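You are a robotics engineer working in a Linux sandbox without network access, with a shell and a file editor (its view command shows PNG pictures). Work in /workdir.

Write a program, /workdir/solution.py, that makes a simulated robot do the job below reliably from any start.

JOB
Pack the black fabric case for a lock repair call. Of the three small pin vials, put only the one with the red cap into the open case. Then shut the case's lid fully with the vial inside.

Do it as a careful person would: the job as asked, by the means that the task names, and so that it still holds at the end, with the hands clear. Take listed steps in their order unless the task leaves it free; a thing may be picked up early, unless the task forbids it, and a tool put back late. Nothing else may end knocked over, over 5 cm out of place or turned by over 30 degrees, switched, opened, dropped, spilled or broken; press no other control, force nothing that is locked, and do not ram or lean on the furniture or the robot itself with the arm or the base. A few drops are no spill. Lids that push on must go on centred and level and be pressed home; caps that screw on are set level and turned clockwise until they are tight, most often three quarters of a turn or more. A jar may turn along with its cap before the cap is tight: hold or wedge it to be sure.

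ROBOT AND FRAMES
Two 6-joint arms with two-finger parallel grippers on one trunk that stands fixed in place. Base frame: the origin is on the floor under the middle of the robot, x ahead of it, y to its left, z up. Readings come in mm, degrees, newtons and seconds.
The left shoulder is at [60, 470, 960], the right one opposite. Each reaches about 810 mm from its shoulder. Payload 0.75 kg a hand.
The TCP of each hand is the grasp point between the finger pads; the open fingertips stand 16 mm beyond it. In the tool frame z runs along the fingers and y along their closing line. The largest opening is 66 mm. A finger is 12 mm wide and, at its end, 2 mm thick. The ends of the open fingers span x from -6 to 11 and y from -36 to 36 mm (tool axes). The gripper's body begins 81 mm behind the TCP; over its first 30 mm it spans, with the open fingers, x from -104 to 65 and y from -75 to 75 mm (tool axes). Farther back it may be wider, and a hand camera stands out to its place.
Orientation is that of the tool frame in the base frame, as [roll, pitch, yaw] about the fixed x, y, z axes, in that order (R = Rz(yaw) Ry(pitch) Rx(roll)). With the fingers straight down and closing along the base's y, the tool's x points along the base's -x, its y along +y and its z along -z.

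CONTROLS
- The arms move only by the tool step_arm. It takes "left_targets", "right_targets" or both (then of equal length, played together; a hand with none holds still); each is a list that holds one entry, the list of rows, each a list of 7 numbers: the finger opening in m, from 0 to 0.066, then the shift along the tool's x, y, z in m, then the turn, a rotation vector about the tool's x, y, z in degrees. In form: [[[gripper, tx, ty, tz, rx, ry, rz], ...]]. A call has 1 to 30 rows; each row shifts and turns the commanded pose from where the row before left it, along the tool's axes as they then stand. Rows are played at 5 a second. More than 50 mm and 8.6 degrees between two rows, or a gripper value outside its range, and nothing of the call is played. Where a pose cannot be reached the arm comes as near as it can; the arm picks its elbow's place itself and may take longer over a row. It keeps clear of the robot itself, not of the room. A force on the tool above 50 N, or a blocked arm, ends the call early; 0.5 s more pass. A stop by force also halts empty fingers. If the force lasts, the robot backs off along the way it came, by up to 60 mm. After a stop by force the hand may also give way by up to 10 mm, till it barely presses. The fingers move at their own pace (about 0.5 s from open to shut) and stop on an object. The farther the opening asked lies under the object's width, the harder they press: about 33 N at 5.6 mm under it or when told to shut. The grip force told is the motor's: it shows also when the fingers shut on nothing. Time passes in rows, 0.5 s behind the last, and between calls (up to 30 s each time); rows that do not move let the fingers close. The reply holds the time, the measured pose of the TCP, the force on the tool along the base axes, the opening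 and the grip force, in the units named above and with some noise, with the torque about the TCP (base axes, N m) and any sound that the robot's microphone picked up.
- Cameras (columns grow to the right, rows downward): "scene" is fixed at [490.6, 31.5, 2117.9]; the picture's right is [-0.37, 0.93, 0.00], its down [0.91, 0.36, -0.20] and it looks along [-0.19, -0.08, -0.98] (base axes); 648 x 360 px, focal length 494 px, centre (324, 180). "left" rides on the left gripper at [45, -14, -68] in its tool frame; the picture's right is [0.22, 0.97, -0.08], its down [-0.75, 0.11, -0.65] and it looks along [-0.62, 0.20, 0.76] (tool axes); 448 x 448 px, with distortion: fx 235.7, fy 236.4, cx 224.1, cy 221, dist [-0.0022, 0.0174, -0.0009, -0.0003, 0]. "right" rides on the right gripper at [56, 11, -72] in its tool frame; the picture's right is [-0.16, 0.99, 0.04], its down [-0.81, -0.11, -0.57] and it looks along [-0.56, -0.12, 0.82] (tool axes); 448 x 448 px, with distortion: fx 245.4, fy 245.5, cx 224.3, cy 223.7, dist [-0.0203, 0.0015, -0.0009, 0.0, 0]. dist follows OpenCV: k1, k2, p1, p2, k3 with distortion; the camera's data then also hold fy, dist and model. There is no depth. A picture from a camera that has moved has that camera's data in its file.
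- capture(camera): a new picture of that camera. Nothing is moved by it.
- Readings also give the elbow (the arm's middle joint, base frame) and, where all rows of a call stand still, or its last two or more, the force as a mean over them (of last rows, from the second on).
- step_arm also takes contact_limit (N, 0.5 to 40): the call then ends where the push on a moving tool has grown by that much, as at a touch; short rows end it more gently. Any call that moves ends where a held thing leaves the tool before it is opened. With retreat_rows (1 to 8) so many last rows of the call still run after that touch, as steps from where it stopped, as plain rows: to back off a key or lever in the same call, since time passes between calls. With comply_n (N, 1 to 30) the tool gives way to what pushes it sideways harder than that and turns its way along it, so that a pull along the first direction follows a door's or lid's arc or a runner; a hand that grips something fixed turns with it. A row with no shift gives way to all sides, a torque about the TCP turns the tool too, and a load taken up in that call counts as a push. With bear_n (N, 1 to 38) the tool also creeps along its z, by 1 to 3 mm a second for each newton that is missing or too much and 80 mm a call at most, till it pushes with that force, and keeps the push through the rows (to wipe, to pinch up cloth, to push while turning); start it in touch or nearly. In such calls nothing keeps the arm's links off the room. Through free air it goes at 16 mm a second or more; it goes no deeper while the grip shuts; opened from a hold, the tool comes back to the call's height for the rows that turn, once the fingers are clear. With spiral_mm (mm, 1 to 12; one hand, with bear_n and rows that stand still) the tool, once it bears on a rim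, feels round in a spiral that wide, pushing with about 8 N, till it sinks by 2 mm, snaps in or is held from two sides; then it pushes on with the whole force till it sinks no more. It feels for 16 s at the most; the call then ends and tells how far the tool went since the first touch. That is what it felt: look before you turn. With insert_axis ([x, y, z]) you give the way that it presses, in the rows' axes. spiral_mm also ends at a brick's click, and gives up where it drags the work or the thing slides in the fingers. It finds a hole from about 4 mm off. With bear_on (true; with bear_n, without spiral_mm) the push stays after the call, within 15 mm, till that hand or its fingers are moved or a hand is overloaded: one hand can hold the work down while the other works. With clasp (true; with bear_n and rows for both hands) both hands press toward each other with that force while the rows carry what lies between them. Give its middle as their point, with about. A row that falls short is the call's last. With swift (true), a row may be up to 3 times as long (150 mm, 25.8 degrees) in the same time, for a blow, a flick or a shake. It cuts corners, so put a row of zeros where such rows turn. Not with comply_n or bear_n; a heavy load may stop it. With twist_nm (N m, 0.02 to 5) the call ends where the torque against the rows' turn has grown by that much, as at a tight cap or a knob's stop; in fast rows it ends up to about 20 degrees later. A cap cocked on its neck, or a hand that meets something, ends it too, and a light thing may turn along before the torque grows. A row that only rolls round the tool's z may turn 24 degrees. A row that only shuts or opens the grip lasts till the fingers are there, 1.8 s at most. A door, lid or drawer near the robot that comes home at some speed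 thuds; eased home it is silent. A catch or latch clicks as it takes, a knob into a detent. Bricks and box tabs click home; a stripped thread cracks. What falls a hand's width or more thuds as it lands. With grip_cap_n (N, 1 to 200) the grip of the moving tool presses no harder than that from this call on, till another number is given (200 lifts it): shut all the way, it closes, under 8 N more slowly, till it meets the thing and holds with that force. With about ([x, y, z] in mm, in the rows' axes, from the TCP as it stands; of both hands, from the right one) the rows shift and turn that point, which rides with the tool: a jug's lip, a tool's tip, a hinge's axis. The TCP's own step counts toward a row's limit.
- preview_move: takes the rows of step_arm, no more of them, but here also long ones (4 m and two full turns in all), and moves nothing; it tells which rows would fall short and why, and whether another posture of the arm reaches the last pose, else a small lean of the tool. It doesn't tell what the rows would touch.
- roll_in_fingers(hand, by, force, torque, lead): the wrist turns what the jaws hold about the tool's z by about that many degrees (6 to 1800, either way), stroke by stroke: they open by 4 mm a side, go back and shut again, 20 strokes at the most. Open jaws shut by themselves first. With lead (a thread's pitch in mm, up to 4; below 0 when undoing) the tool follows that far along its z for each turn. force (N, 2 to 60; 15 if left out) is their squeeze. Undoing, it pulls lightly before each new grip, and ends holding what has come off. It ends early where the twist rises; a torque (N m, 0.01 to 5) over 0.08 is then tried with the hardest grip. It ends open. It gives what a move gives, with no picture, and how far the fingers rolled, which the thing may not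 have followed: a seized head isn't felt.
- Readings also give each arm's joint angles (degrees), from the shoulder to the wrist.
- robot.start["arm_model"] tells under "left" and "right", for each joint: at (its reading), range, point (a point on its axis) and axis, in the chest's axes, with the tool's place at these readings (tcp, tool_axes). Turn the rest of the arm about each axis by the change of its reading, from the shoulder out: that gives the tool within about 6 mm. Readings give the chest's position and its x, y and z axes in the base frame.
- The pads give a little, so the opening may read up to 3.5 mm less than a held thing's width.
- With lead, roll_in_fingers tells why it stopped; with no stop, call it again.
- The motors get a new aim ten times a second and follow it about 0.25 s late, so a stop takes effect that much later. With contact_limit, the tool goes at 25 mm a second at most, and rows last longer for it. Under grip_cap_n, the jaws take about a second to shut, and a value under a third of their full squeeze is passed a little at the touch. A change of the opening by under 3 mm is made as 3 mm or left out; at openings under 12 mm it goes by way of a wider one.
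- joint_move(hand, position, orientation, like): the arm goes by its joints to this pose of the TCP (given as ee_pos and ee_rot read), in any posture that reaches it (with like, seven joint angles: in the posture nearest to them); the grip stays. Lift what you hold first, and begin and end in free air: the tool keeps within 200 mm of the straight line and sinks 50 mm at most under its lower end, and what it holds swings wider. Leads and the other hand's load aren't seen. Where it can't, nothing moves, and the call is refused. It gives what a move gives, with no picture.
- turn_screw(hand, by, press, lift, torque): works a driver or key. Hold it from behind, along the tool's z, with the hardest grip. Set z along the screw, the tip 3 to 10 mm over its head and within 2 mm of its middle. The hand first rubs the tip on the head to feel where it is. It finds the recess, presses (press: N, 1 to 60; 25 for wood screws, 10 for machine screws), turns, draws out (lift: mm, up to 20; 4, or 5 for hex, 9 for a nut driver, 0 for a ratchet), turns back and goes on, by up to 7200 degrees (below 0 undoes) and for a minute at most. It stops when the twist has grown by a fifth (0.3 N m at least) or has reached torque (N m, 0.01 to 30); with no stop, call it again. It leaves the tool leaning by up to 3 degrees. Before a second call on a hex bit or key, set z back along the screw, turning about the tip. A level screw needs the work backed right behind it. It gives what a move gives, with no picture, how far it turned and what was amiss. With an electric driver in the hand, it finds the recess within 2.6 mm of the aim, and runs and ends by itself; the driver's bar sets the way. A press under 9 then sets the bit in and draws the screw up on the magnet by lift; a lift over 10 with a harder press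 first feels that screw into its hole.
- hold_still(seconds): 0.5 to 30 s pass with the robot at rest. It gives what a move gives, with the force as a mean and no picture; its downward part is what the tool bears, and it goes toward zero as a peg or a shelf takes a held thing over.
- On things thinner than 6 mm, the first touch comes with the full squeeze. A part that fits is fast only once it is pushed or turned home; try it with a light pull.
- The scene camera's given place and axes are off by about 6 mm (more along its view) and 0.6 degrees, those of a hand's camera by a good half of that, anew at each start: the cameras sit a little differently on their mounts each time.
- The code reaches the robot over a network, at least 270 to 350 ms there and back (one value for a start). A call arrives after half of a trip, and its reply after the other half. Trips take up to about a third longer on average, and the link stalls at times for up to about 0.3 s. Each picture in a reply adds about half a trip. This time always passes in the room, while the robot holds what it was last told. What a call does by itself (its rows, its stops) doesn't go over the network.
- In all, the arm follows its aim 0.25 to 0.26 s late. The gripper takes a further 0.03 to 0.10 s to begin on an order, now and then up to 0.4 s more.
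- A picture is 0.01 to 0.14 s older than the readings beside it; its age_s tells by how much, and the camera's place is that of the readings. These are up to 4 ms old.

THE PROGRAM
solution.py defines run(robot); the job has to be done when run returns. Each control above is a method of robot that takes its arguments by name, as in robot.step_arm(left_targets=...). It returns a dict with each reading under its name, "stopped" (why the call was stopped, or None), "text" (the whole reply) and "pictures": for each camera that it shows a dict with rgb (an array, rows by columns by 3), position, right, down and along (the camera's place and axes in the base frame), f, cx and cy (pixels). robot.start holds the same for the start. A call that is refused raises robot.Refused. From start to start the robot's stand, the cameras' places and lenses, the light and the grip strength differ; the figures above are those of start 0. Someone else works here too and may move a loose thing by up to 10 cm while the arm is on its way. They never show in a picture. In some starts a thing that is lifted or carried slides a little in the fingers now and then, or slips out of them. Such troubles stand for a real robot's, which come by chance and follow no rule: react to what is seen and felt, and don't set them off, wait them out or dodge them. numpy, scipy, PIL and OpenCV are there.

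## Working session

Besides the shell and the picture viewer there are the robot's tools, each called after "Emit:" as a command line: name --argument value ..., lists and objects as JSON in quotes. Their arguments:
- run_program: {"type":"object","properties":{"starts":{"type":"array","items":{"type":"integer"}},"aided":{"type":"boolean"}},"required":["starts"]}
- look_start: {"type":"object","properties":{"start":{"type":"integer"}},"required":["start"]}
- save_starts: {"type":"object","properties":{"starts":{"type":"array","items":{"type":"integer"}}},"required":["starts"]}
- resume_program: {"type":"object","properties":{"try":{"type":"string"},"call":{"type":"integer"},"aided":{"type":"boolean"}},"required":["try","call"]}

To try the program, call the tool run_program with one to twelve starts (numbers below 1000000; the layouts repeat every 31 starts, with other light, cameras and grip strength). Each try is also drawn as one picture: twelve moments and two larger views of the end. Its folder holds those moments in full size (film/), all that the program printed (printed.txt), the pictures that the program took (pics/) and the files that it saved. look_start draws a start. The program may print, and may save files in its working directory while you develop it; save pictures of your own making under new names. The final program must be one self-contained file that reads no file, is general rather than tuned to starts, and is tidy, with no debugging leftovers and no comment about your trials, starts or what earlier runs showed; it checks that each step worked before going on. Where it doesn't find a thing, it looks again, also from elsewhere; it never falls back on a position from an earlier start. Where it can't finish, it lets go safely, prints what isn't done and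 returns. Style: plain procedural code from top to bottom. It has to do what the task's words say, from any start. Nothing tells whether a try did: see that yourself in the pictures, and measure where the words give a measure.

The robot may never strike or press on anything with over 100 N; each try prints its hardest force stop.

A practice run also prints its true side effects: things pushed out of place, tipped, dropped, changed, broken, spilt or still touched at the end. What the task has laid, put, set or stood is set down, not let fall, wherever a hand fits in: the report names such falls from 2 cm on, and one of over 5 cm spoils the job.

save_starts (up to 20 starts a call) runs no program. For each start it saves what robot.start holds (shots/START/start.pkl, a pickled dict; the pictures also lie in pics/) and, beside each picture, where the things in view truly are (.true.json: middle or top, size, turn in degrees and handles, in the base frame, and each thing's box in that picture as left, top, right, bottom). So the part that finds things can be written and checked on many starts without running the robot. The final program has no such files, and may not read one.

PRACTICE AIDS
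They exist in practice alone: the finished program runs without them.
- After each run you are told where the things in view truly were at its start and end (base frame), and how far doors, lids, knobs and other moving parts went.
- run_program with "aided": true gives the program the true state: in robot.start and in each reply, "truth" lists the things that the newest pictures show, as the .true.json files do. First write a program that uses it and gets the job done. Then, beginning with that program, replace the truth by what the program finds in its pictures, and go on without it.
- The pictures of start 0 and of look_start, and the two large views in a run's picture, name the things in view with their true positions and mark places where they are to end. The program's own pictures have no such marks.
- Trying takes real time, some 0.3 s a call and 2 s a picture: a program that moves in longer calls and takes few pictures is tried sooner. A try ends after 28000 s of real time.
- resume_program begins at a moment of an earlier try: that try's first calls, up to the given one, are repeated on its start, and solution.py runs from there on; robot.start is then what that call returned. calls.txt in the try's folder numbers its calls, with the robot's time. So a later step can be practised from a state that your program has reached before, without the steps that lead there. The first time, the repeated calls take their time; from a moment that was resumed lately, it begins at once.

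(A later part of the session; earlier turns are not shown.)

```bash
cd /workdir; cat > summ.py <<'E'
import json,pickle,glob,os
import numpy as np
for s in sorted(int(x) for x in os.listdir('shots')):
    t=json.load(open(f'shots/{s}/pics/000_scene.true.json'))['things']
    c=json.load(open(f'shots/{s}/pics/000_scene.json'))
    top=[x for x in t if 'top' in x and x['name']=='programmer case']
    lid=[x for x in t if x['name']=='programmer case lid']
    v=[x for x in t if x['name']=='pin vial']
    oth=[x['name'] for x in t if x['name'] not in ('pin vial','programmer case','programmer case lid')]
    o=''
    if top:
        p=np.array(top[0]['top']); y=np.radians(top[0]['yaw']); R=np.array([[np.cos(y),-np.sin(y),0],[np.sin(y),np.cos(y),0],[0,0,1]])
        o=f"case {p} yaw {top[0]['yaw']} lid {lid[0]['now'] if lid else None} "
        for x in v: o+=f" v{np.round(R.T@(np.array(x['centre'])-p))} t{x['tilt']} y{x['yaw']-top[0]['yaw']}"
        o+=f" sz{v[0]['size'] if v else None}"
    d=pickle.load(open(f'shots/{s}/start.pkl','rb'))
    print(s,o,oth,np.round(d['left_ee_pos']),np.round(d['right_ee_pos']))
E
python3 summ.py
cat > mont.py <<'E'
import sys,pickle,cv2,numpy as np
def mont(starts,name,cols=3):
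    ims=[]
    for s in starts:
        d=pickle.load(open(f'shots/{s}/start.pkl','rb'))
        im=d['pictures']['scene']['rgb'][:,:,::-1].copy()
        cv2.putText(im,str(s),(5,25),0,0.8,(0,255,255),2)
        ims.append(im)
    while len(ims)%cols: ims.append(ims[0]*0)
    cv2.imwrite(name,np.vstack([np.hstack(ims[i:i+cols]) for i in range(0,len(ims),cols)]))
mont(range(0,12),'m0.png');mont(range(12,24),'m1.png');mont(range(24,36),'m2.png')
E
python3 mont.py
```

```text
0 case [ 437. -148.  976.] yaw -1.0 lid 110.0  v[-50. 289.  -2.] t90 y0.0 v[ 10. 379.  -2.] t90 y0.0 v[ 70. 289.  -2.] t90 y0.0 sz[22.0, 22.0, 39.0] [] [ 300.  470. 1157.] [ 301. -470. 1158.]
1 case [409.  -2. 980.] yaw -4.0 lid 110.0  v[-49. 290.  -2.] t90 y0.0 v[ 11. 380.  -2.] t90 y0.0 v[ 71. 290.  -2.] t90 y0.0 sz[22.0, 22.0, 39.0] [] [ 300.  470. 1157.] [ 300. -470. 1157.]
2 case [580. -51. 967.] yaw -3.0 lid 101.6  v[-49. 292.  -1.] t90 y0.0 v[ 11. 381.  -1.] t90 y0.0 sz[23.0, 23.0, 43.0] [] [ 301.  470. 1158.] [ 300. -470. 1158.]
3 case [482. -98. 970.] yaw 3.0 lid 110.0  v[-50. 270.   7.] t0 y0.0 v[ 10. 360.   7.] t0 y0.0 v[ 70. 271.   7.] t0 y0.0 sz[24.0, 24.0, 38.0] [] [ 300.  470. 1157.] [ 300. -470. 1157.]
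4 case [ 435. -114.  981.] yaw -6.0 lid 104.1  v[-50. 289.  -1.] t90 y0.0 v[ 10. 380.  -1.] t90 y0.0 v[ 71. 290.  -1.] t90 y0.0 sz[23.0, 23.0, 41.0] [] [ 300.  470. 1158.] [ 300. -470. 1158.]
5 case [ 503. -102.  981.] yaw 1.0 lid 105.6  v[-52. 290.  -2.] t90 y0.0 v[  8. 381.  -2.] t90 y0.0 v[ 68. 291.  -2.] t90 y0.0 sz[22.0, 22.0, 40.0] [] [ 300.  470. 1157.] [ 300. -470. 1158.]
6 case [ 506. -135.  964.] yaw -2.0 lid 110.0  v[-49. 291.  -2.] t90 y0.0 v[ 11. 382.  -2.] t90 y0.0 sz[23.0, 23.0, 44.0] [] [ 300.  470. 1158.] [ 300. -470. 1158.]
7 case [425.  -9. 976.] yaw 4.0 lid 105.9  v[-50. 292.  -2.] t90 y0.0 v[ 10. 382.  -2.] t90 y0.0 v[ 70. 292.  -2.] t90 y0.0 sz[23.0, 23.0, 43.0] [] [ 300.  470. 1157.] [ 300. -470. 1158.]
8 case [484. -54. 973.] yaw 6.0 lid 110.0  v[-52. 289.  -1.] t90 y0.0 v[  8. 380.  -1.] t90 y0.0 v[ 68. 291.  -1.] t90 y0.0 sz[24.0, 24.0, 40.0] [] [ 300.  470. 1158.] [ 300. -470. 1158.]
9 case [ 473. -108.  977.] yaw 4.0 lid 110.0  v[-49. 292.  -1.] t90 y0.0 v[ 11. 382.  -1.] t90 y0.0 v[ 71. 292.  -1.] t90 y0.0 sz[22.0, 22.0, 44.0] [] [ 300.  470. 1158.] [ 300. -470. 1157.]
10 case [490. -23. 974.] yaw -3.0 lid 104.8  v[-50. 290.  -2.] t90 y0.0 v[ 10. 380.  -2.] t90 y0.0 v[ 70. 290.  -2.] t90 y0.0 sz[21.0, 21.0, 41.0] [] [ 300.  470. 1158.] [ 300. -469. 1158.]
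11 case [398. -78. 962.] yaw 0.0 lid 110.0  v[-48. 290.  -1.] t90 y0.0 v[ 12. 379.  -1.] t90 y0.0 v[ 71. 289.  -1.] t90 y0.0 sz[23.0, 23.0, 39.0] [] [ 300.  470. 1157.] [ 300. -470. 1158.]
12 case [529. -31. 972.] yaw 1.0 lid 110.0  v[-48. 292.   0.] t90 y0.0 v[ 14. 382.   0.] t90 y0.0 v[ 72. 291.   0.] t90 y0.0 sz[25.0, 25.0, 44.0] [] [ 301.  470. 1158.] [ 300. -470. 1158.]
13 case [528. -66. 970.] yaw 1.0 lid 110.0  v[-49. 290.  -2.] t90 y0.0 v[ 12. 380.  -2.] t90 y0.0 v[ 71. 290.  -2.] t90 y0.0 sz[22.0, 22.0, 39.0] [] [ 300.  470. 1158.] [ 300. -470. 1157.]
14 case [ 550. -104.  965.] yaw -5.0 lid 102.7  v[-52. 292.   0.] t90 y0.0 v[  9. 382.   0.] t90 y0.0 sz[25.0, 25.0, 44.0] [] [ 300.  470. 1158.] [ 300. -470. 1158.]
15 case [506. -42. 968.] yaw 6.0 lid 110.0  v[-53. 270.   9.] t0 y0.0 v[  7. 360.   9.] t0 y0.0 v[ 68. 271.   9.] t0 y0.0 sz[25.0, 25.0, 41.0] [] [ 301.  470. 1158.] [ 300. -470. 1158.]
16 case [ 407. -109.  974.] yaw -5.0 lid 110.0  v[-48. 289.  -2.] t90 y0.0 v[ 12. 378.  -2.] t90 y0.0 v[ 72. 288.  -2.] t90 y0.0 sz[22.0, 22.0, 38.0] [] [ 300.  470. 1158.] [ 300. -470. 1158.]
17 case [454. -87. 976.] yaw 5.0 lid 110.0  v[-51. 291.  -2.] t90 y0.0 v[  9. 381.  -2.] t90 y0.0 v[ 69. 291.  -2.] t90 y0.0 sz[22.0, 22.0, 41.0] [] [ 300.  470. 1158.] [ 300. -470. 1158.]
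18 case [ 409. -689.  970.] yaw -42.0 lid 110.0  v[-51. 292.  -1.] t90 y0.0 v[ 69. 292.  -1.] t90 y0.0 v[  9. 382.  -1.] t90 y0.0 sz[24.0, 24.0, 43.0] ['top tool cabinet drawer', 'second tool cabinet drawer'] [ 300.  470. 1157.] [ 300. -470. 1158.]
19 case [437.   7. 974.] yaw 5.0 lid 105.9  v[-48. 291.  -2.] t90 y0.0 v[ 13. 381.  -2.] t90 y0.0 v[ 73. 291.  -2.] t90 y0.0 sz[22.0, 22.0, 43.0] [] [ 300.  470. 1157.] [ 300. -470. 1158.]
20 case [493. -53. 978.] yaw -38.0 lid 110.0  v[-49. 292.  -2.] t90 y0.0 sz[22.0, 22.0, 44.0] [] [ 300.  470. 1157.] [ 300. -470. 1157.]
21 case [473. -59. 969.] yaw 3.0 lid 110.0  v[-52. 290.  -1.] t90 y0.0 v[  8. 380.  -1.] t90 y0.0 v[ 68. 291.  -1.] t90 y0.0 sz[23.0, 23.0, 42.0] [] [ 300.  471. 1158.] [ 300. -470. 1158.]
22 case [441. -68. 981.] yaw -3.0 lid 110.0  v[-49. 292.   0.] t90 y0.0 v[ 11. 382.   0.] t90 y0.0 v[ 71. 291.   0.] t90 y0.0 sz[24.0, 24.0, 44.0] [] [ 300.  470. 1157.] [ 300. -470. 1157.]
23 case [ 421. -108.  975.] yaw -6.0 lid 110.0  v[-48. 290.  -2.] t90 y0.0 v[ 13. 378.  -2.] t90 y0.0 v[ 72. 288.  -2.] t90 y0.0 sz[22.0, 22.0, 39.0] [] [ 300.  471. 1158.] [ 300. -470. 1157.]
24 case [446. -15. 966.] yaw 2.0 lid 110.0  v[-48. 291.  -1.] t90 y0.0 v[ 12. 380.  -1.] t90 y0.0 v[ 72. 290.  -1.] t90 y0.0 sz[23.0, 23.0, 40.0] [] [ 300.  471. 1158.] [ 300. -470. 1158.]
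25 case [ 486. -155.  981.] yaw -6.0 lid 110.0  v[-52. 270.   7.] t0 y0.0 v[  8. 360.   7.] t0 y0.0 sz[25.0, 25.0, 38.0] [] [ 300.  470. 1158.] [ 300. -470. 1158.]
26 case [428.   3. 964.] yaw 5.0 lid 110.0  v[-51. 290.  -1.] t90 y0.0 v[  8. 380.  -1.] t90 y0.0 v[ 68. 289.  -1.] t90 y0.0 sz[22.0, 22.0, 39.0] [] [ 300.  470. 1157.] [ 300. -470. 1158.]
27 case [ 420. -107.  973.] yaw -7.0 lid 105.4  v[-51. 292.  -2.] t90 y0.0 v[  9. 382.  -2.] t90 y0.0 v[ 69. 293.  -2.] t90 y0.0 sz[22.0, 22.0, 44.0] [] [ 300.  470. 1157.] [ 300. -470. 1157.]
28 case [441. -30. 975.] yaw 1.0 lid 110.0  v[-52. 291.  -2.] t90 y0.0 v[  8. 381.  -2.] t90 y0.0 v[ 68. 292.  -2.] t90 y0.0 sz[22.0, 22.0, 42.0] [] [ 300.  470. 1158.] [ 300. -470. 1158.]
29 case [ 491. -160.  963.] yaw -6.0 lid 110.0  v[-50. 290.   0.] t90 y0.0 v[ 10. 380.   0.] t90 y0.0 sz[25.0, 25.0, 42.0] [] [ 300.  470. 1158.] [ 300. -470. 1158.]
30 case [423.   1. 973.] yaw 5.0 lid 110.0  v[-52. 292.  -2.] t90 y0.0 v[  8. 382.  -2.] t90 y0.0 v[ 69. 292.  -2.] t90 y0.0 sz[22.0, 22.0, 43.0] [] [ 300.  470. 1158.] [ 300. -470. 1158.]
31 case [ 437. -148.  976.] yaw -1.0 lid 110.0  v[-50. 289.  -2.] t90 y0.0 v[ 10. 379.  -2.] t90 y0.0 v[ 70. 289.  -2.] t90 y0.0 sz[22.0, 22.0, 39.0] [] [ 300.  470. 1158.] [ 301. -470. 1158.]
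32 case [409.  -2. 980.] yaw -4.0 lid 110.0  v[-49. 290.  -2.] t90 y0.0 v[ 11. 380.  -2.] t90 y0.0 v[ 71. 290.  -2.] t90 y0.0 sz[22.0, 22.0, 39.0] [] [ 300.  470. 1157.] [ 300. -470. 1157.]
33 case [580. -51. 967.] yaw -3.0 lid 101.6  v[-49. 292.  -1.] t90 y0.0 v[ 11. 381.  -1.] t90 y0.0 sz[23.0, 23.0, 43.0] [] [ 300.  470. 1158.] [ 300. -470. 1158.]
34 case [482. -98. 970.] yaw 3.0 lid 110.0  v[-50. 270.   7.] t0 y0.0 v[ 10. 360.   7.] t0 y0.0 v[ 70. 271.   7.] t0 y0.0 sz[24.0, 24.0, 38.0] [] [ 300.  470. 1157.] [ 300. -470. 1158.]
35 case [ 435. -114.  981.] yaw -6.0 lid 104.1  v[-50. 289.  -1.] t90 y0.0 v[ 10. 380.  -1.] t90 y0.0 v[ 71. 290.  -1.] t90 y0.0 sz[23.0, 23.0, 41.0] [] [ 300.  470. 1157.] [ 300. -470. 1158.]
36 case [ 503. -102.  981.] yaw 1.0 lid 105.6  v[-52. 290.  -2.] t90 y0.0 v[  8. 381.  -2.] t90 y0.0 v[ 68. 291.  -2.] t90 y0.0 sz[22.0, 22.0, 40.0] [] [ 300.  469. 1157.] [ 300. -470. 1158.]
37 case [ 506. -135.  964.] yaw -2.0 lid 110.0  v[-49. 291.  -2.] t90 y0.0 v[ 11. 382.  -2.] t90 y0.0 sz[23.0, 23.0, 44.0] [] [ 300.  470. 1158.] [ 300. -470. 1158.]
38 case [425.  -9. 976.] yaw 4.0 lid 105.9  v[-50. 292.  -2.] t90 y0.0 v[ 10. 382.  -2.] t90 y0.0 v[ 70. 292.  -2.] t90 y0.0 sz[23.0, 23.0, 43.0] [] [ 300.  470. 1157.] [ 300. -470. 1158.]
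39 case [484. -54. 973.] yaw 6.0 lid 110.0  v[-52. 289.  -1.] t90 y0.0 v[  8. 380.  -1.] t90 y0.0 v[ 68. 291.  -1.] t90 y0.0 sz[24.0, 24.0, 40.0] [] [ 300.  471. 1158.] [ 300. -470. 1158.]
```

View /workdir/m0.png

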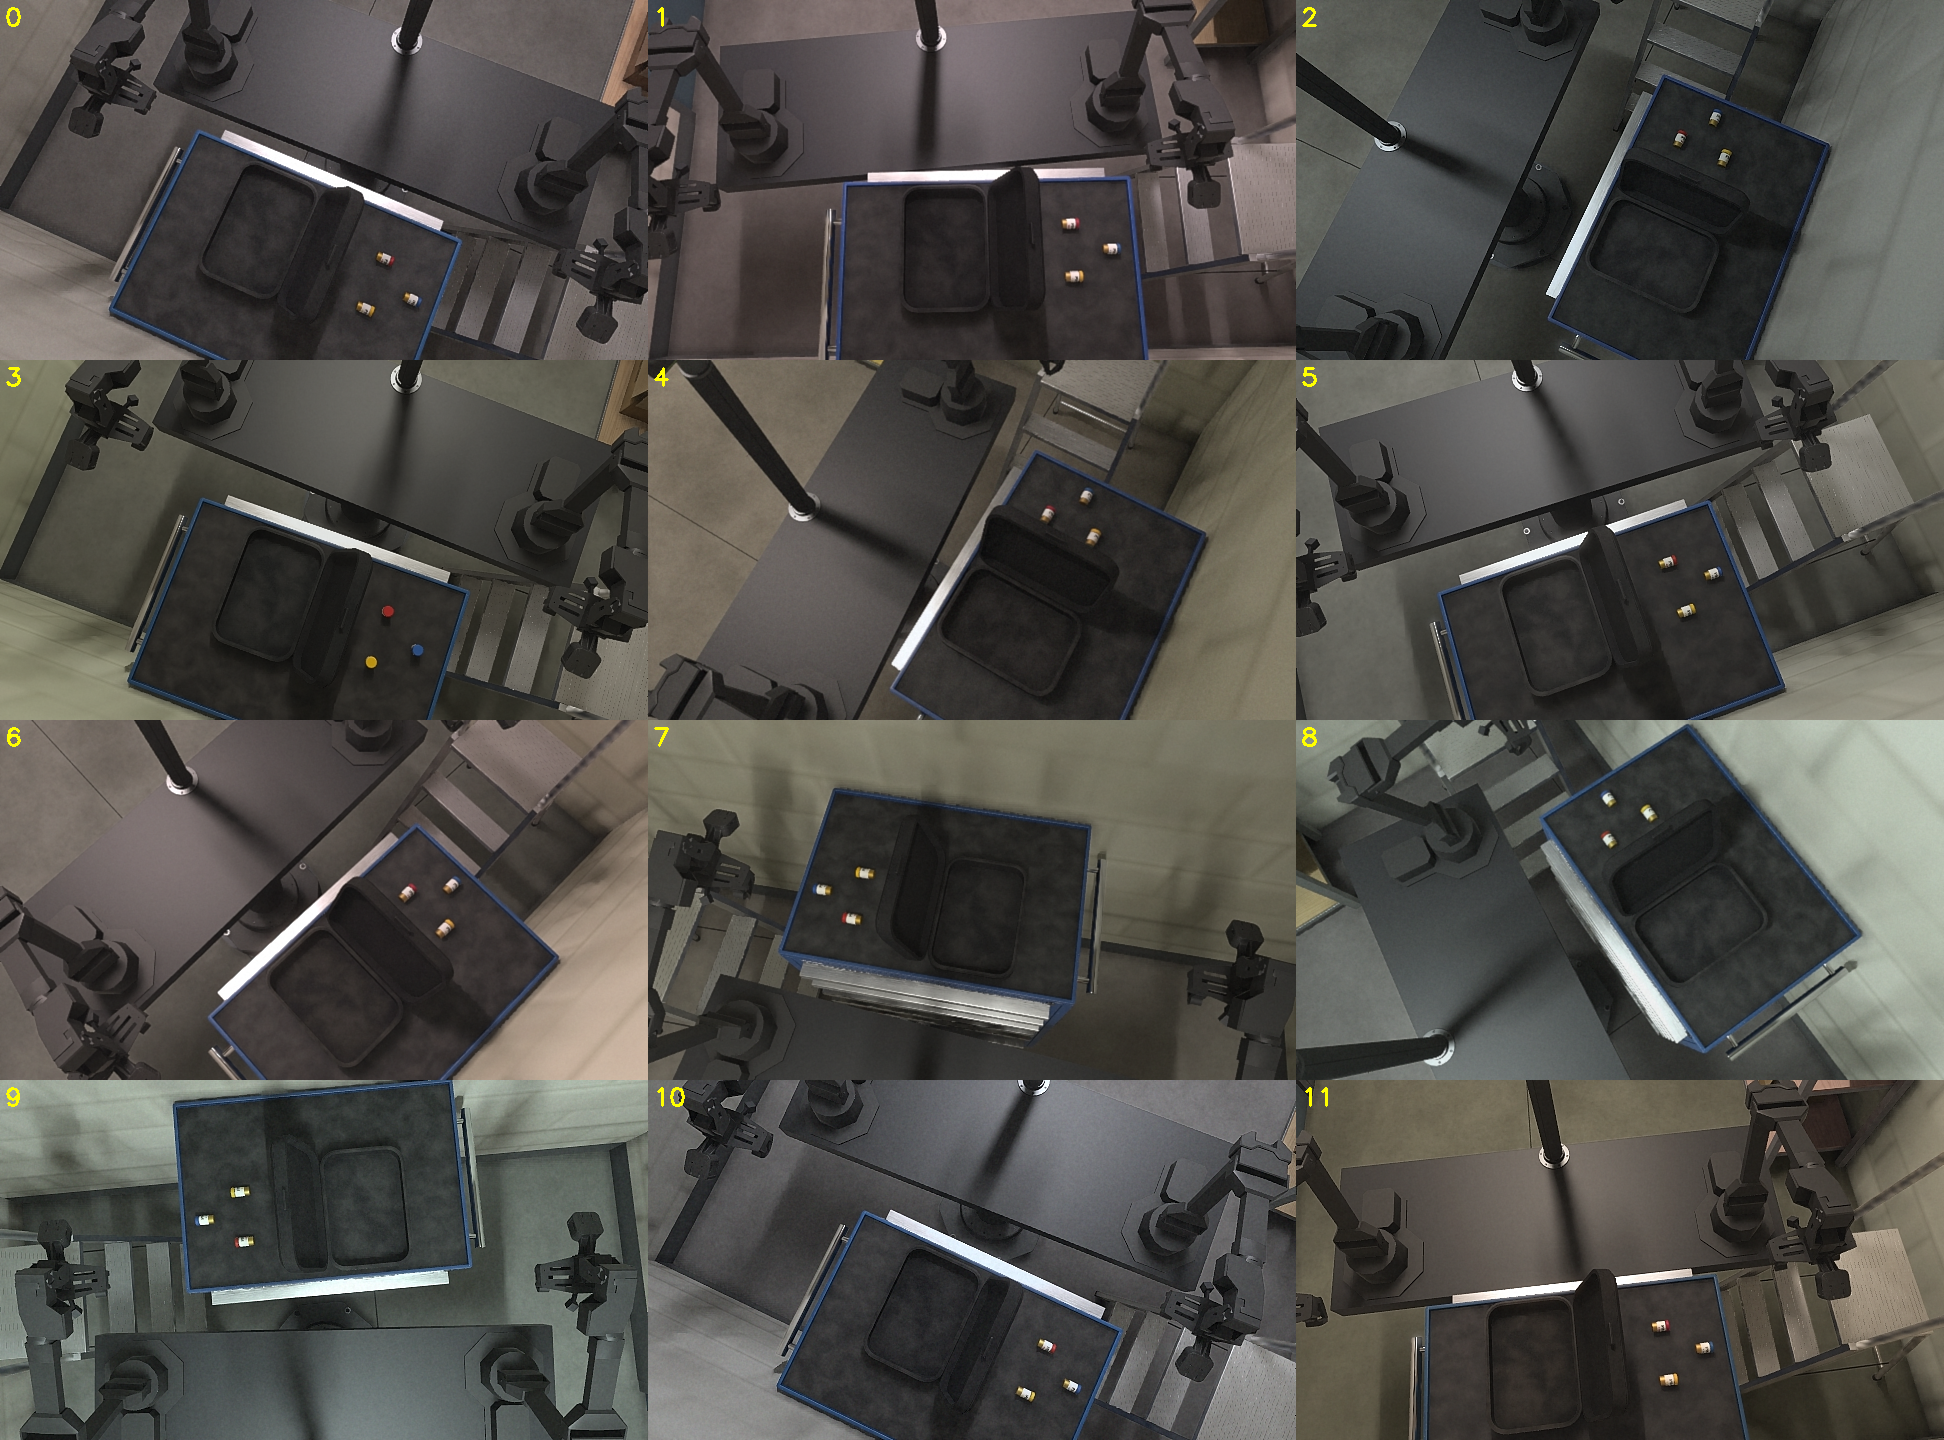

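View /workdir/m1.png

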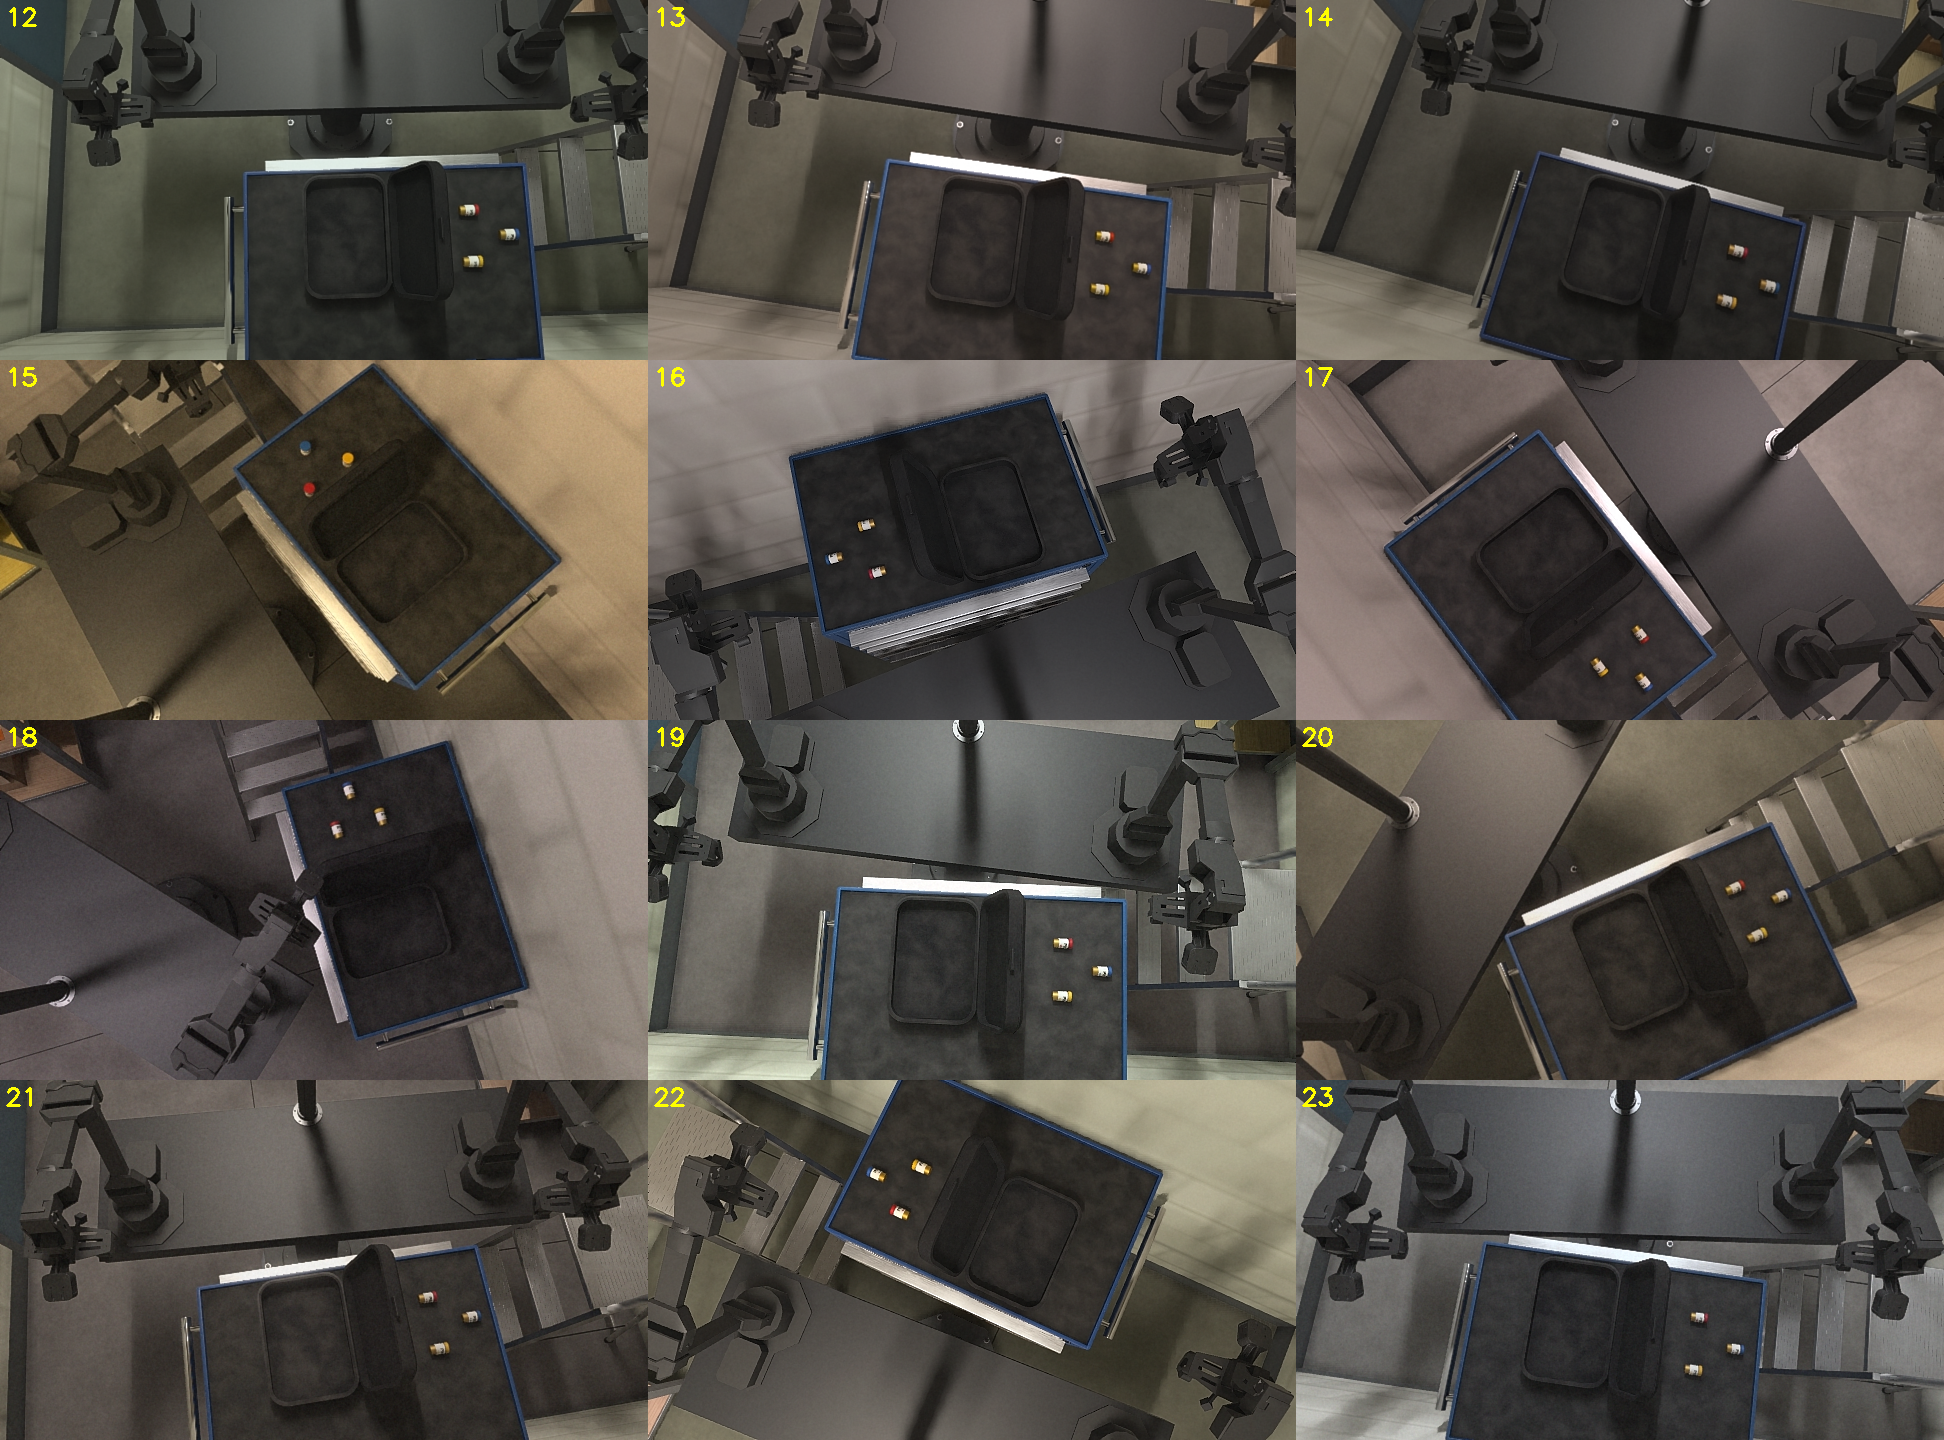

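View /workdir/m2.png

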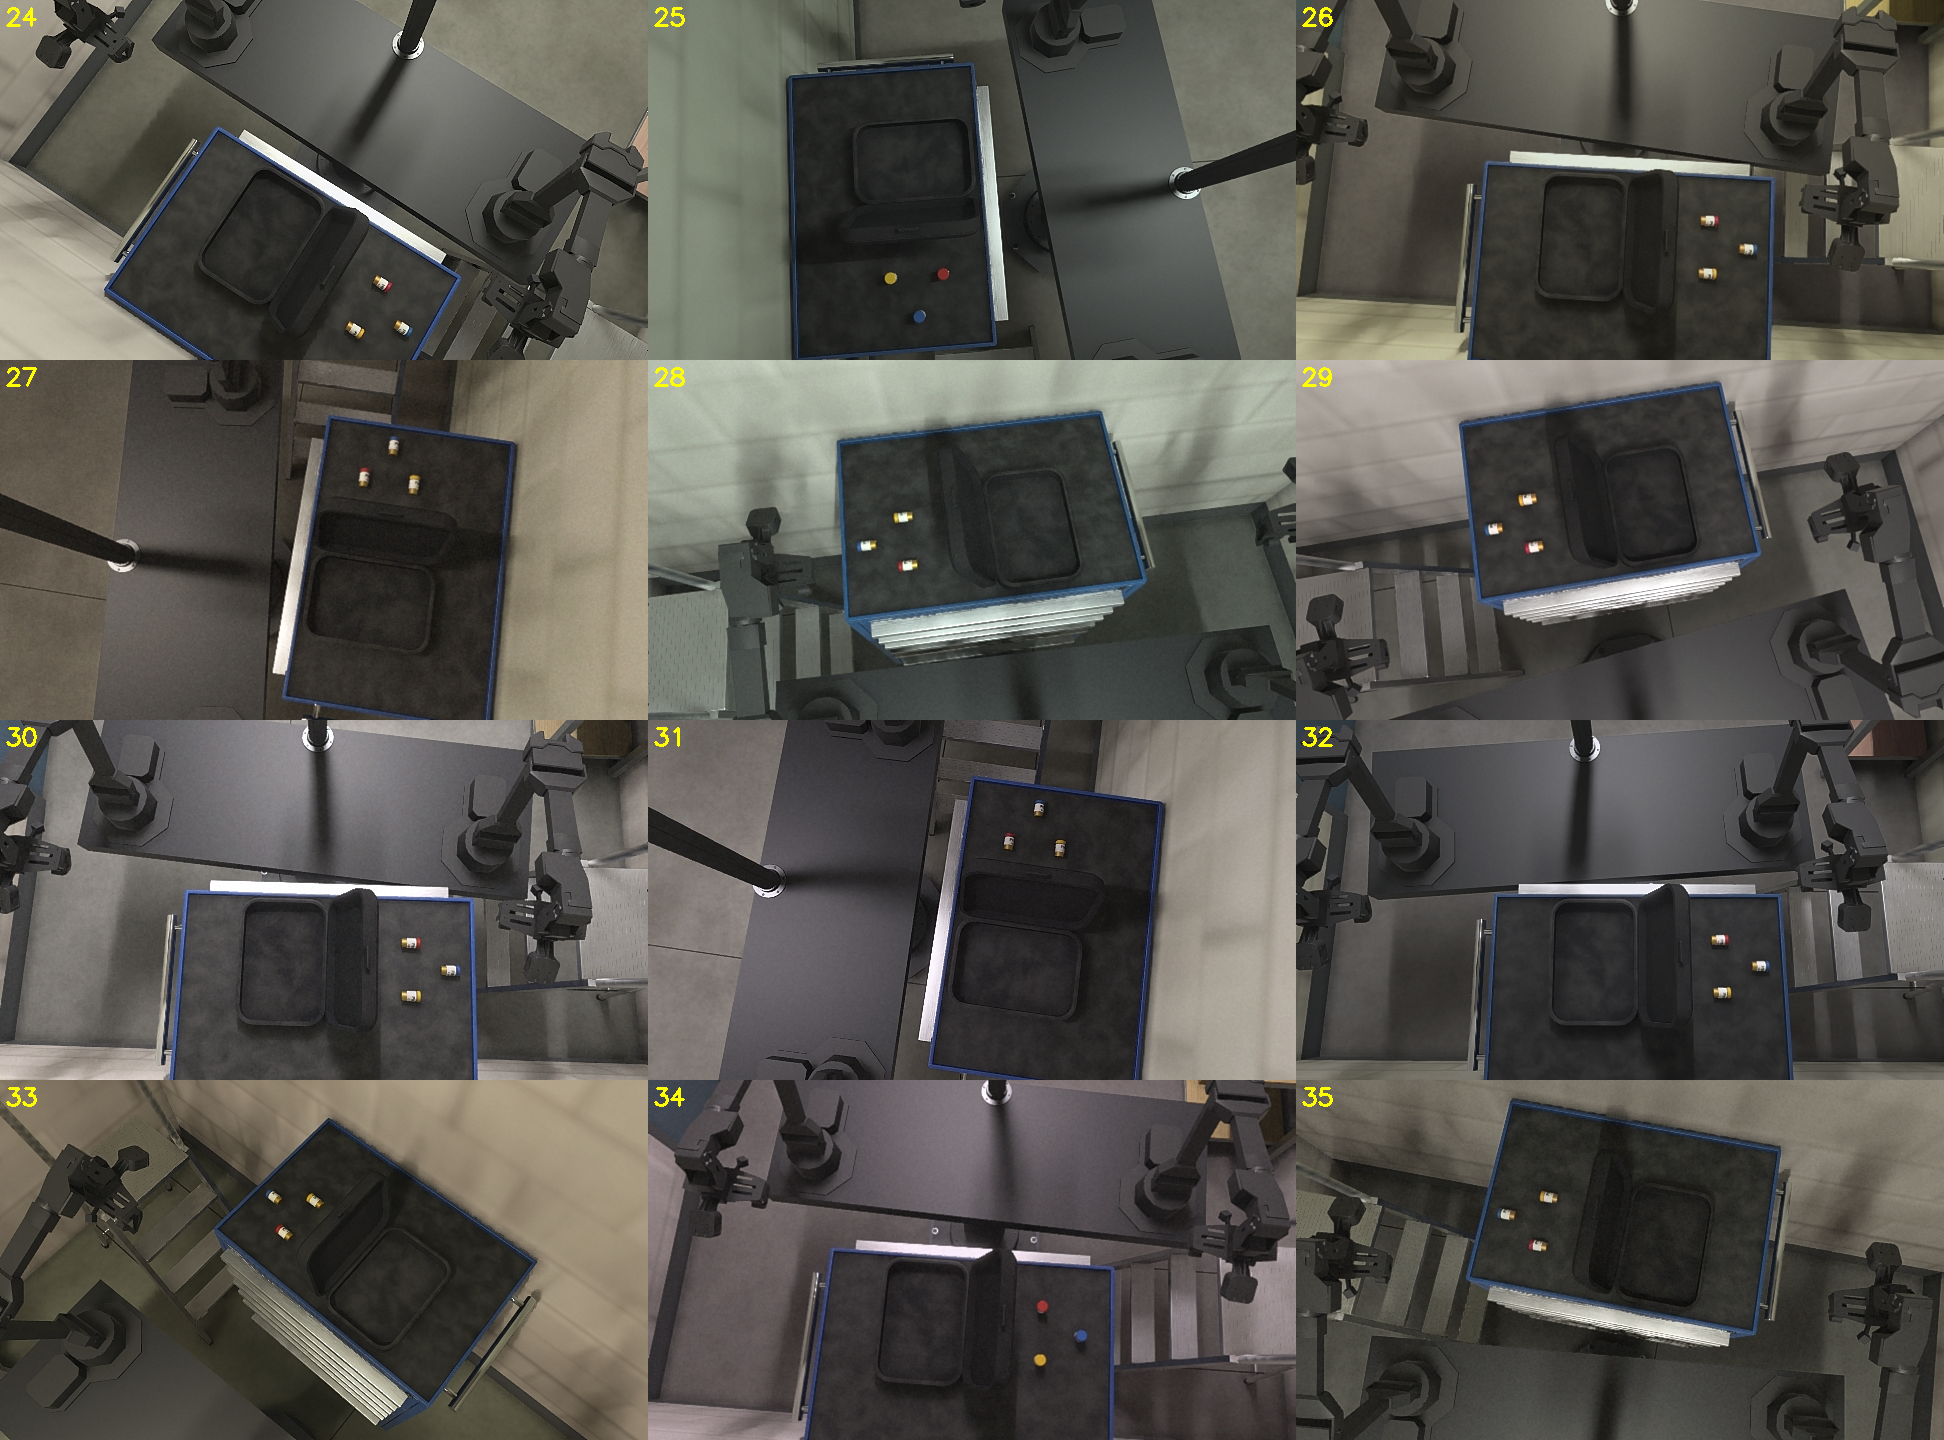

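```bash
cd /workdir; cat > zoom.py <<'E'
import sys,pickle,cv2,numpy as np
def g(im,gam=0.55): return (255*(im/255.)**gam).astype(np.uint8)
out=[]
for s,(x0,y0) in ((19,(220,130)),(7,(150,60)),(12,(280,130)),(18,(220,60))):
    d=pickle.load(open(f'shots/{s}/start.pkl','rb'))
    im=d['pictures']['scene']['rgb'][y0:y0+210,x0:x0+270,::-1]
    out.append(cv2.resize(g(im),None,fx=3,fy=3,interpolation=cv2.INTER_CUBIC))
cv2.imwrite('z.png',np.vstack([np.hstack(out[:2]),np.hstack(out[2:])]))
E
python3 zoom.py; python3 - <<'E'
import pickle,numpy as np
from scipy.spatial.transform import Rotation as Ro
for s in range(0,14):
    d=pickle.load(open(f'/workdir/shots/{s}/start.pkl','rb'))
    o=f'{s} '
    for h in ('left','right'):
        R=Ro.from_euler('xyz',d[h+'_ee_rot'],degrees=True).as_matrix(); p=np.array(d[h+'_ee_pos']); c=d['pictures'][h]
        o+=f"{h} {np.round(R.T@(c['position']-p))} along {np.round(R.T@c['along'],2)} f {c['f']} {c['rgb'].shape[:2]} {c['model']} {c['dist'][:2]} | "
    print(o, 'dist' in d['pictures']['scene'])
E
```

```text
0 left [ 45. -15. -67.] along [-0.62  0.2   0.76] f 235.7 (448, 448) radial [-0.0022  0.0174] | right [ 57.  11. -71.] along [-0.56 -0.12  0.82] f 245.4 (448, 448) radial [-0.0203  0.0015] |  False
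1 left [ 50. -20. -72.] along [-0.52  0.19  0.83] f 280.5 (448, 448) radial [-0.0166  0.0225] | right [ 51.  17. -67.] along [-0.51 -0.18  0.84] f 253.5 (448, 448) radial [-0.0131  0.0031] |  False
2 left [ 50. -12. -70.] along [-0.65  0.12  0.75] f 315.7 (448, 448) radial [-0.0781  0.0197] | right [ 48.  14. -68.] along [-0.59 -0.12  0.8 ] f 270.6 (448, 448) radial [-0.0321 -0.0013] |  False
3 left [ 50. -12. -71.] along [-0.63  0.17  0.76] f 273.5 (448, 448) radial [-0.0686  0.0103] | right [ 48.  11. -66.] along [-0.62 -0.13  0.77] f 267.8 (448, 448) radial [-0.0663  0.027 ] |  False
4 left [ 53. -21. -72.] along [-0.64  0.14  0.75] f 281.5 (448, 448) radial [-0.0651  0.025 ] | right [ 49.  19. -68.] along [-0.64 -0.18  0.75] f 255.9 (448, 448) radial [-0.0413  0.0115] |  False
5 left [ 49. -12. -70.] along [-0.56  0.08  0.83] f 303.6 (448, 448) radial [-0.0012 -0.0064] | right [ 54.  10. -70.] along [-0.56 -0.21  0.8 ] f 239.1 (448, 448) radial [-0.0239  0.0126] |  False
6 left [ 54. -17. -68.] along [-0.58  0.18  0.8 ] f 289.6 (448, 448) radial [-0.0608 -0.0032] | right [ 53.  12. -70.] along [-0.65 -0.14  0.75] f 253.7 (448, 448) radial [-0.0054 -0.0047] |  False
7 left [ 46. -10. -66.] along [-0.61  0.2   0.76] f 253.5 (448, 448) radial [-0.0156  0.0223] | right [ 47.  16. -66.] along [-0.61 -0.21  0.76] f 287.2 (448, 448) radial [-0.0592  0.0094] |  False
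8 left [ 51. -11. -69.] along [-0.51  0.16  0.84] f 258.4 (448, 448) radial [-0.0382  0.0098] | right [ 56.  12. -72.] along [-0.54 -0.08  0.84] f 280.2 (448, 448) radial [-0.0561  0.0199] |  False
9 left [ 50. -15. -68.] along [-0.59  0.12  0.8 ] f 264.1 (448, 448) radial [-0.0471  0.017 ] | right [ 55.  19. -71.] along [-0.59 -0.13  0.8 ] f 294.5 (448, 448) radial [-0.0546  0.0301] |  False
10 left [ 50. -10. -66.] along [-0.62  0.12  0.78] f 268.6 (448, 448) radial [-0.0109 -0.0096] | right [ 50.  19. -69.] along [-0.53 -0.13  0.84] f 239.6 (448, 448) radial [-0.0092 -0.0011] |  False
11 left [ 48. -15. -71.] along [-0.59  0.23  0.77] f 271.3 (448, 448) radial [-0.0041 -0.0094] | right [ 54.   9. -67.] along [-0.59 -0.18  0.79] f 264.5 (448, 448) radial [-0.0169  0.0023] |  False
12 left [ 49. -14. -67.] along [-0.58  0.16  0.8 ] f 271.8 (448, 448) radial [-0.0563  0.0151] | right [ 49.  13. -68.] along [-0.54 -0.1   0.84] f 272.6 (448, 448) radial [-0.0101  0.01  ] |  False
13 left [ 48. -14. -70.] along [-0.59  0.12  0.8 ] f 246.3 (448, 448) radial [-0.007  -0.0043] | right [ 52.  18. -66.] along [-0.61 -0.13  0.78] f 265.7 (448, 448) radial [-0.0782  0.0353] |  False
```

View /workdir/z.png

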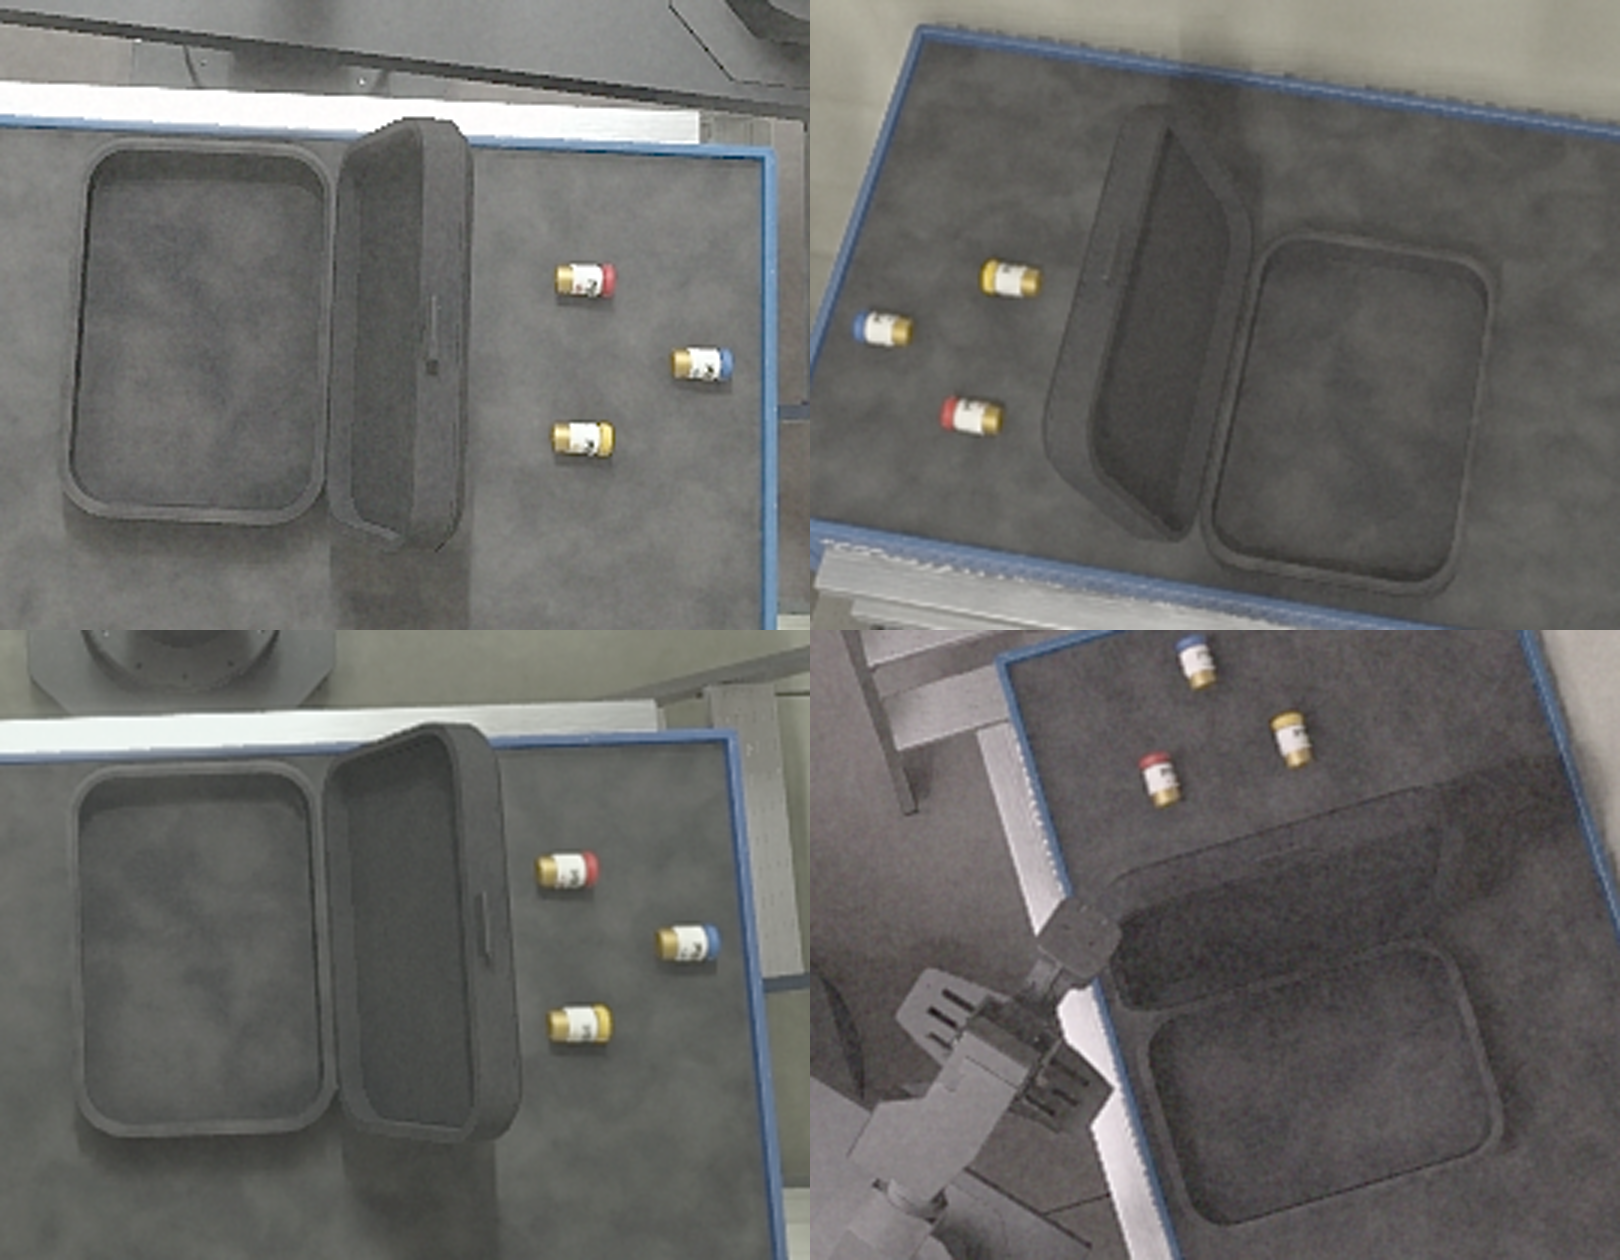

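```bash
mkdir -p /workdir/dev; cd /workdir; cat > dev/kin.py <<'E'
import numpy as np
from scipy.spatial.transform import Rotation as Rot

def rot(axis, deg):
    a = np.asarray(axis, float)
    return Rot.from_rotvec(a / np.linalg.norm(a) * np.radians(deg)).as_matrix()

def unit(v):
    v = np.asarray(v, float)
    return v / np.linalg.norm(v)

def frame(z, x_hint):
    z = unit(z)
    x = unit(np.asarray(x_hint, float) - z * np.dot(x_hint, z))
    return np.column_stack([x, np.cross(z, x), z])

def fk_model(m, chest, q):
    R = np.eye(3); t = np.zeros(3); pts = []
    for i in range(7):
        p = np.array(m['point'][i]); pts.append(R @ p + t + chest)
        if i == 2: continue
        Ri = rot(m['axis'][i], q[i] - m['at'][i])
        t = t + R @ (p - Ri @ p); R = R @ Ri
    return R @ np.array(m['tcp']) + t + chest, R @ np.array(m['tool_axes']).T, pts
E
cat > dev/probe1.py <<'E'
import pickle
def pose(r,h):
    return np.array(r[h+'_ee_pos']), Rot.from_euler('xyz', r[h+'_ee_rot'], degrees=True).as_matrix()
def run(robot):
    log=[]
    S=robot.start
    print(S.get('truth'))
    cmd={h:pose(S,h) for h in ('left','right')}
    def go(h,p,R,g=0.066,hold=2,**kw):
        p=np.array(p,float)
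        p0,R0=cmd[h]
        rv=Rot.from_matrix(R0.T@R).as_rotvec()
        n=int(max(1,np.ceil(np.linalg.norm(p-p0)/30),np.ceil(np.degrees(np.linalg.norm(rv))/7)))
        rows=[];Rc=R0
        for i in range(n):
            rows.append([g,*(Rc.T@(p-p0)/n/1000),*np.degrees(rv/n)])
            Rc=Rc@Rot.from_rotvec(rv/n).as_matrix()
        rows+=[[g,0,0,0,0,0,0]]*hold
        for i in range(0,len(rows),30):
            r=robot.step_arm(**{h+'_targets':[[[float(x) for x in w] for w in rows[i:i+30]]]},**kw)
        cmd[h]=(p,R)
        pm,Rm=pose(r,h)
        print('go',h,np.round(p),'err',np.round(pm-p,1),np.round(Rot.from_matrix(Rm@R.T).as_rotvec(degrees=True),1),r['stopped'],r[h+'_wrist_force'],r[h+'_joint angles'],list(r['pictures']),r['time_s'])
        log.append((h,p,R,r))
        return r
    def cap(c):
        r=robot.capture(camera=c); log.append(('cap',c,None,r)); return r
    D=frame([0,0,-1],[-1,0,0])
    r=go('right',[300,-470,1200],D); print(r['text'])
    for i in range(3): r=go('right',[300,-470,1200],D)
    Rr=rot([0,0,1],45)@D
    go('right',[380,-250,1200],Rr); r=cap('right'); print(r['text'])
    go('right',[420,-160,1130],Rr); cap('right')
    Rr=rot([0,0,1],60)@rot([0,1,0],-30)@D
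    go('right',[400,-200,1130],Rr); cap('right')
    go('right',[330,-320,1200],Rr); cap('right')
    Rl=rot([0,0,1],-91)@rot([0,1,0],-25)@D
    go('left',[392,200,1130],Rl); cap('left')
    go('left',[392,170,1040],Rl); cap('left'); cap('scene')
    go('left',[392,230,1180],Rl)
    go('left',[300,230,1300],rot([0,0,1],-60)@rot([0,1,0],-60)@D)
    go('right',[300,-230,1300],rot([0,0,1],60)@rot([0,1,0],-60)@D)
    Rl=frame([0,-1,0],[0,0,-1]); Rr=frame([0,1,0],[0,0,-1])
    go('left',[300,30,1330],Rl); go('right',[300,-60,1330],Rr); cap('right'); cap('left'); cap('scene')
    go('right',[300,-60,1330],Rr@rot([0,0,1],90)); cap('right'); cap('left'); cap('scene')
    print(robot.preview_move(right_targets=[[[0.066,0,0,0.4,0,0,0]]])['text'])
    pickle.dump(log,open('log.pkl','wb'))
E
cat dev/kin.py dev/probe1.py > solution.py
```

```text
(no output)
```

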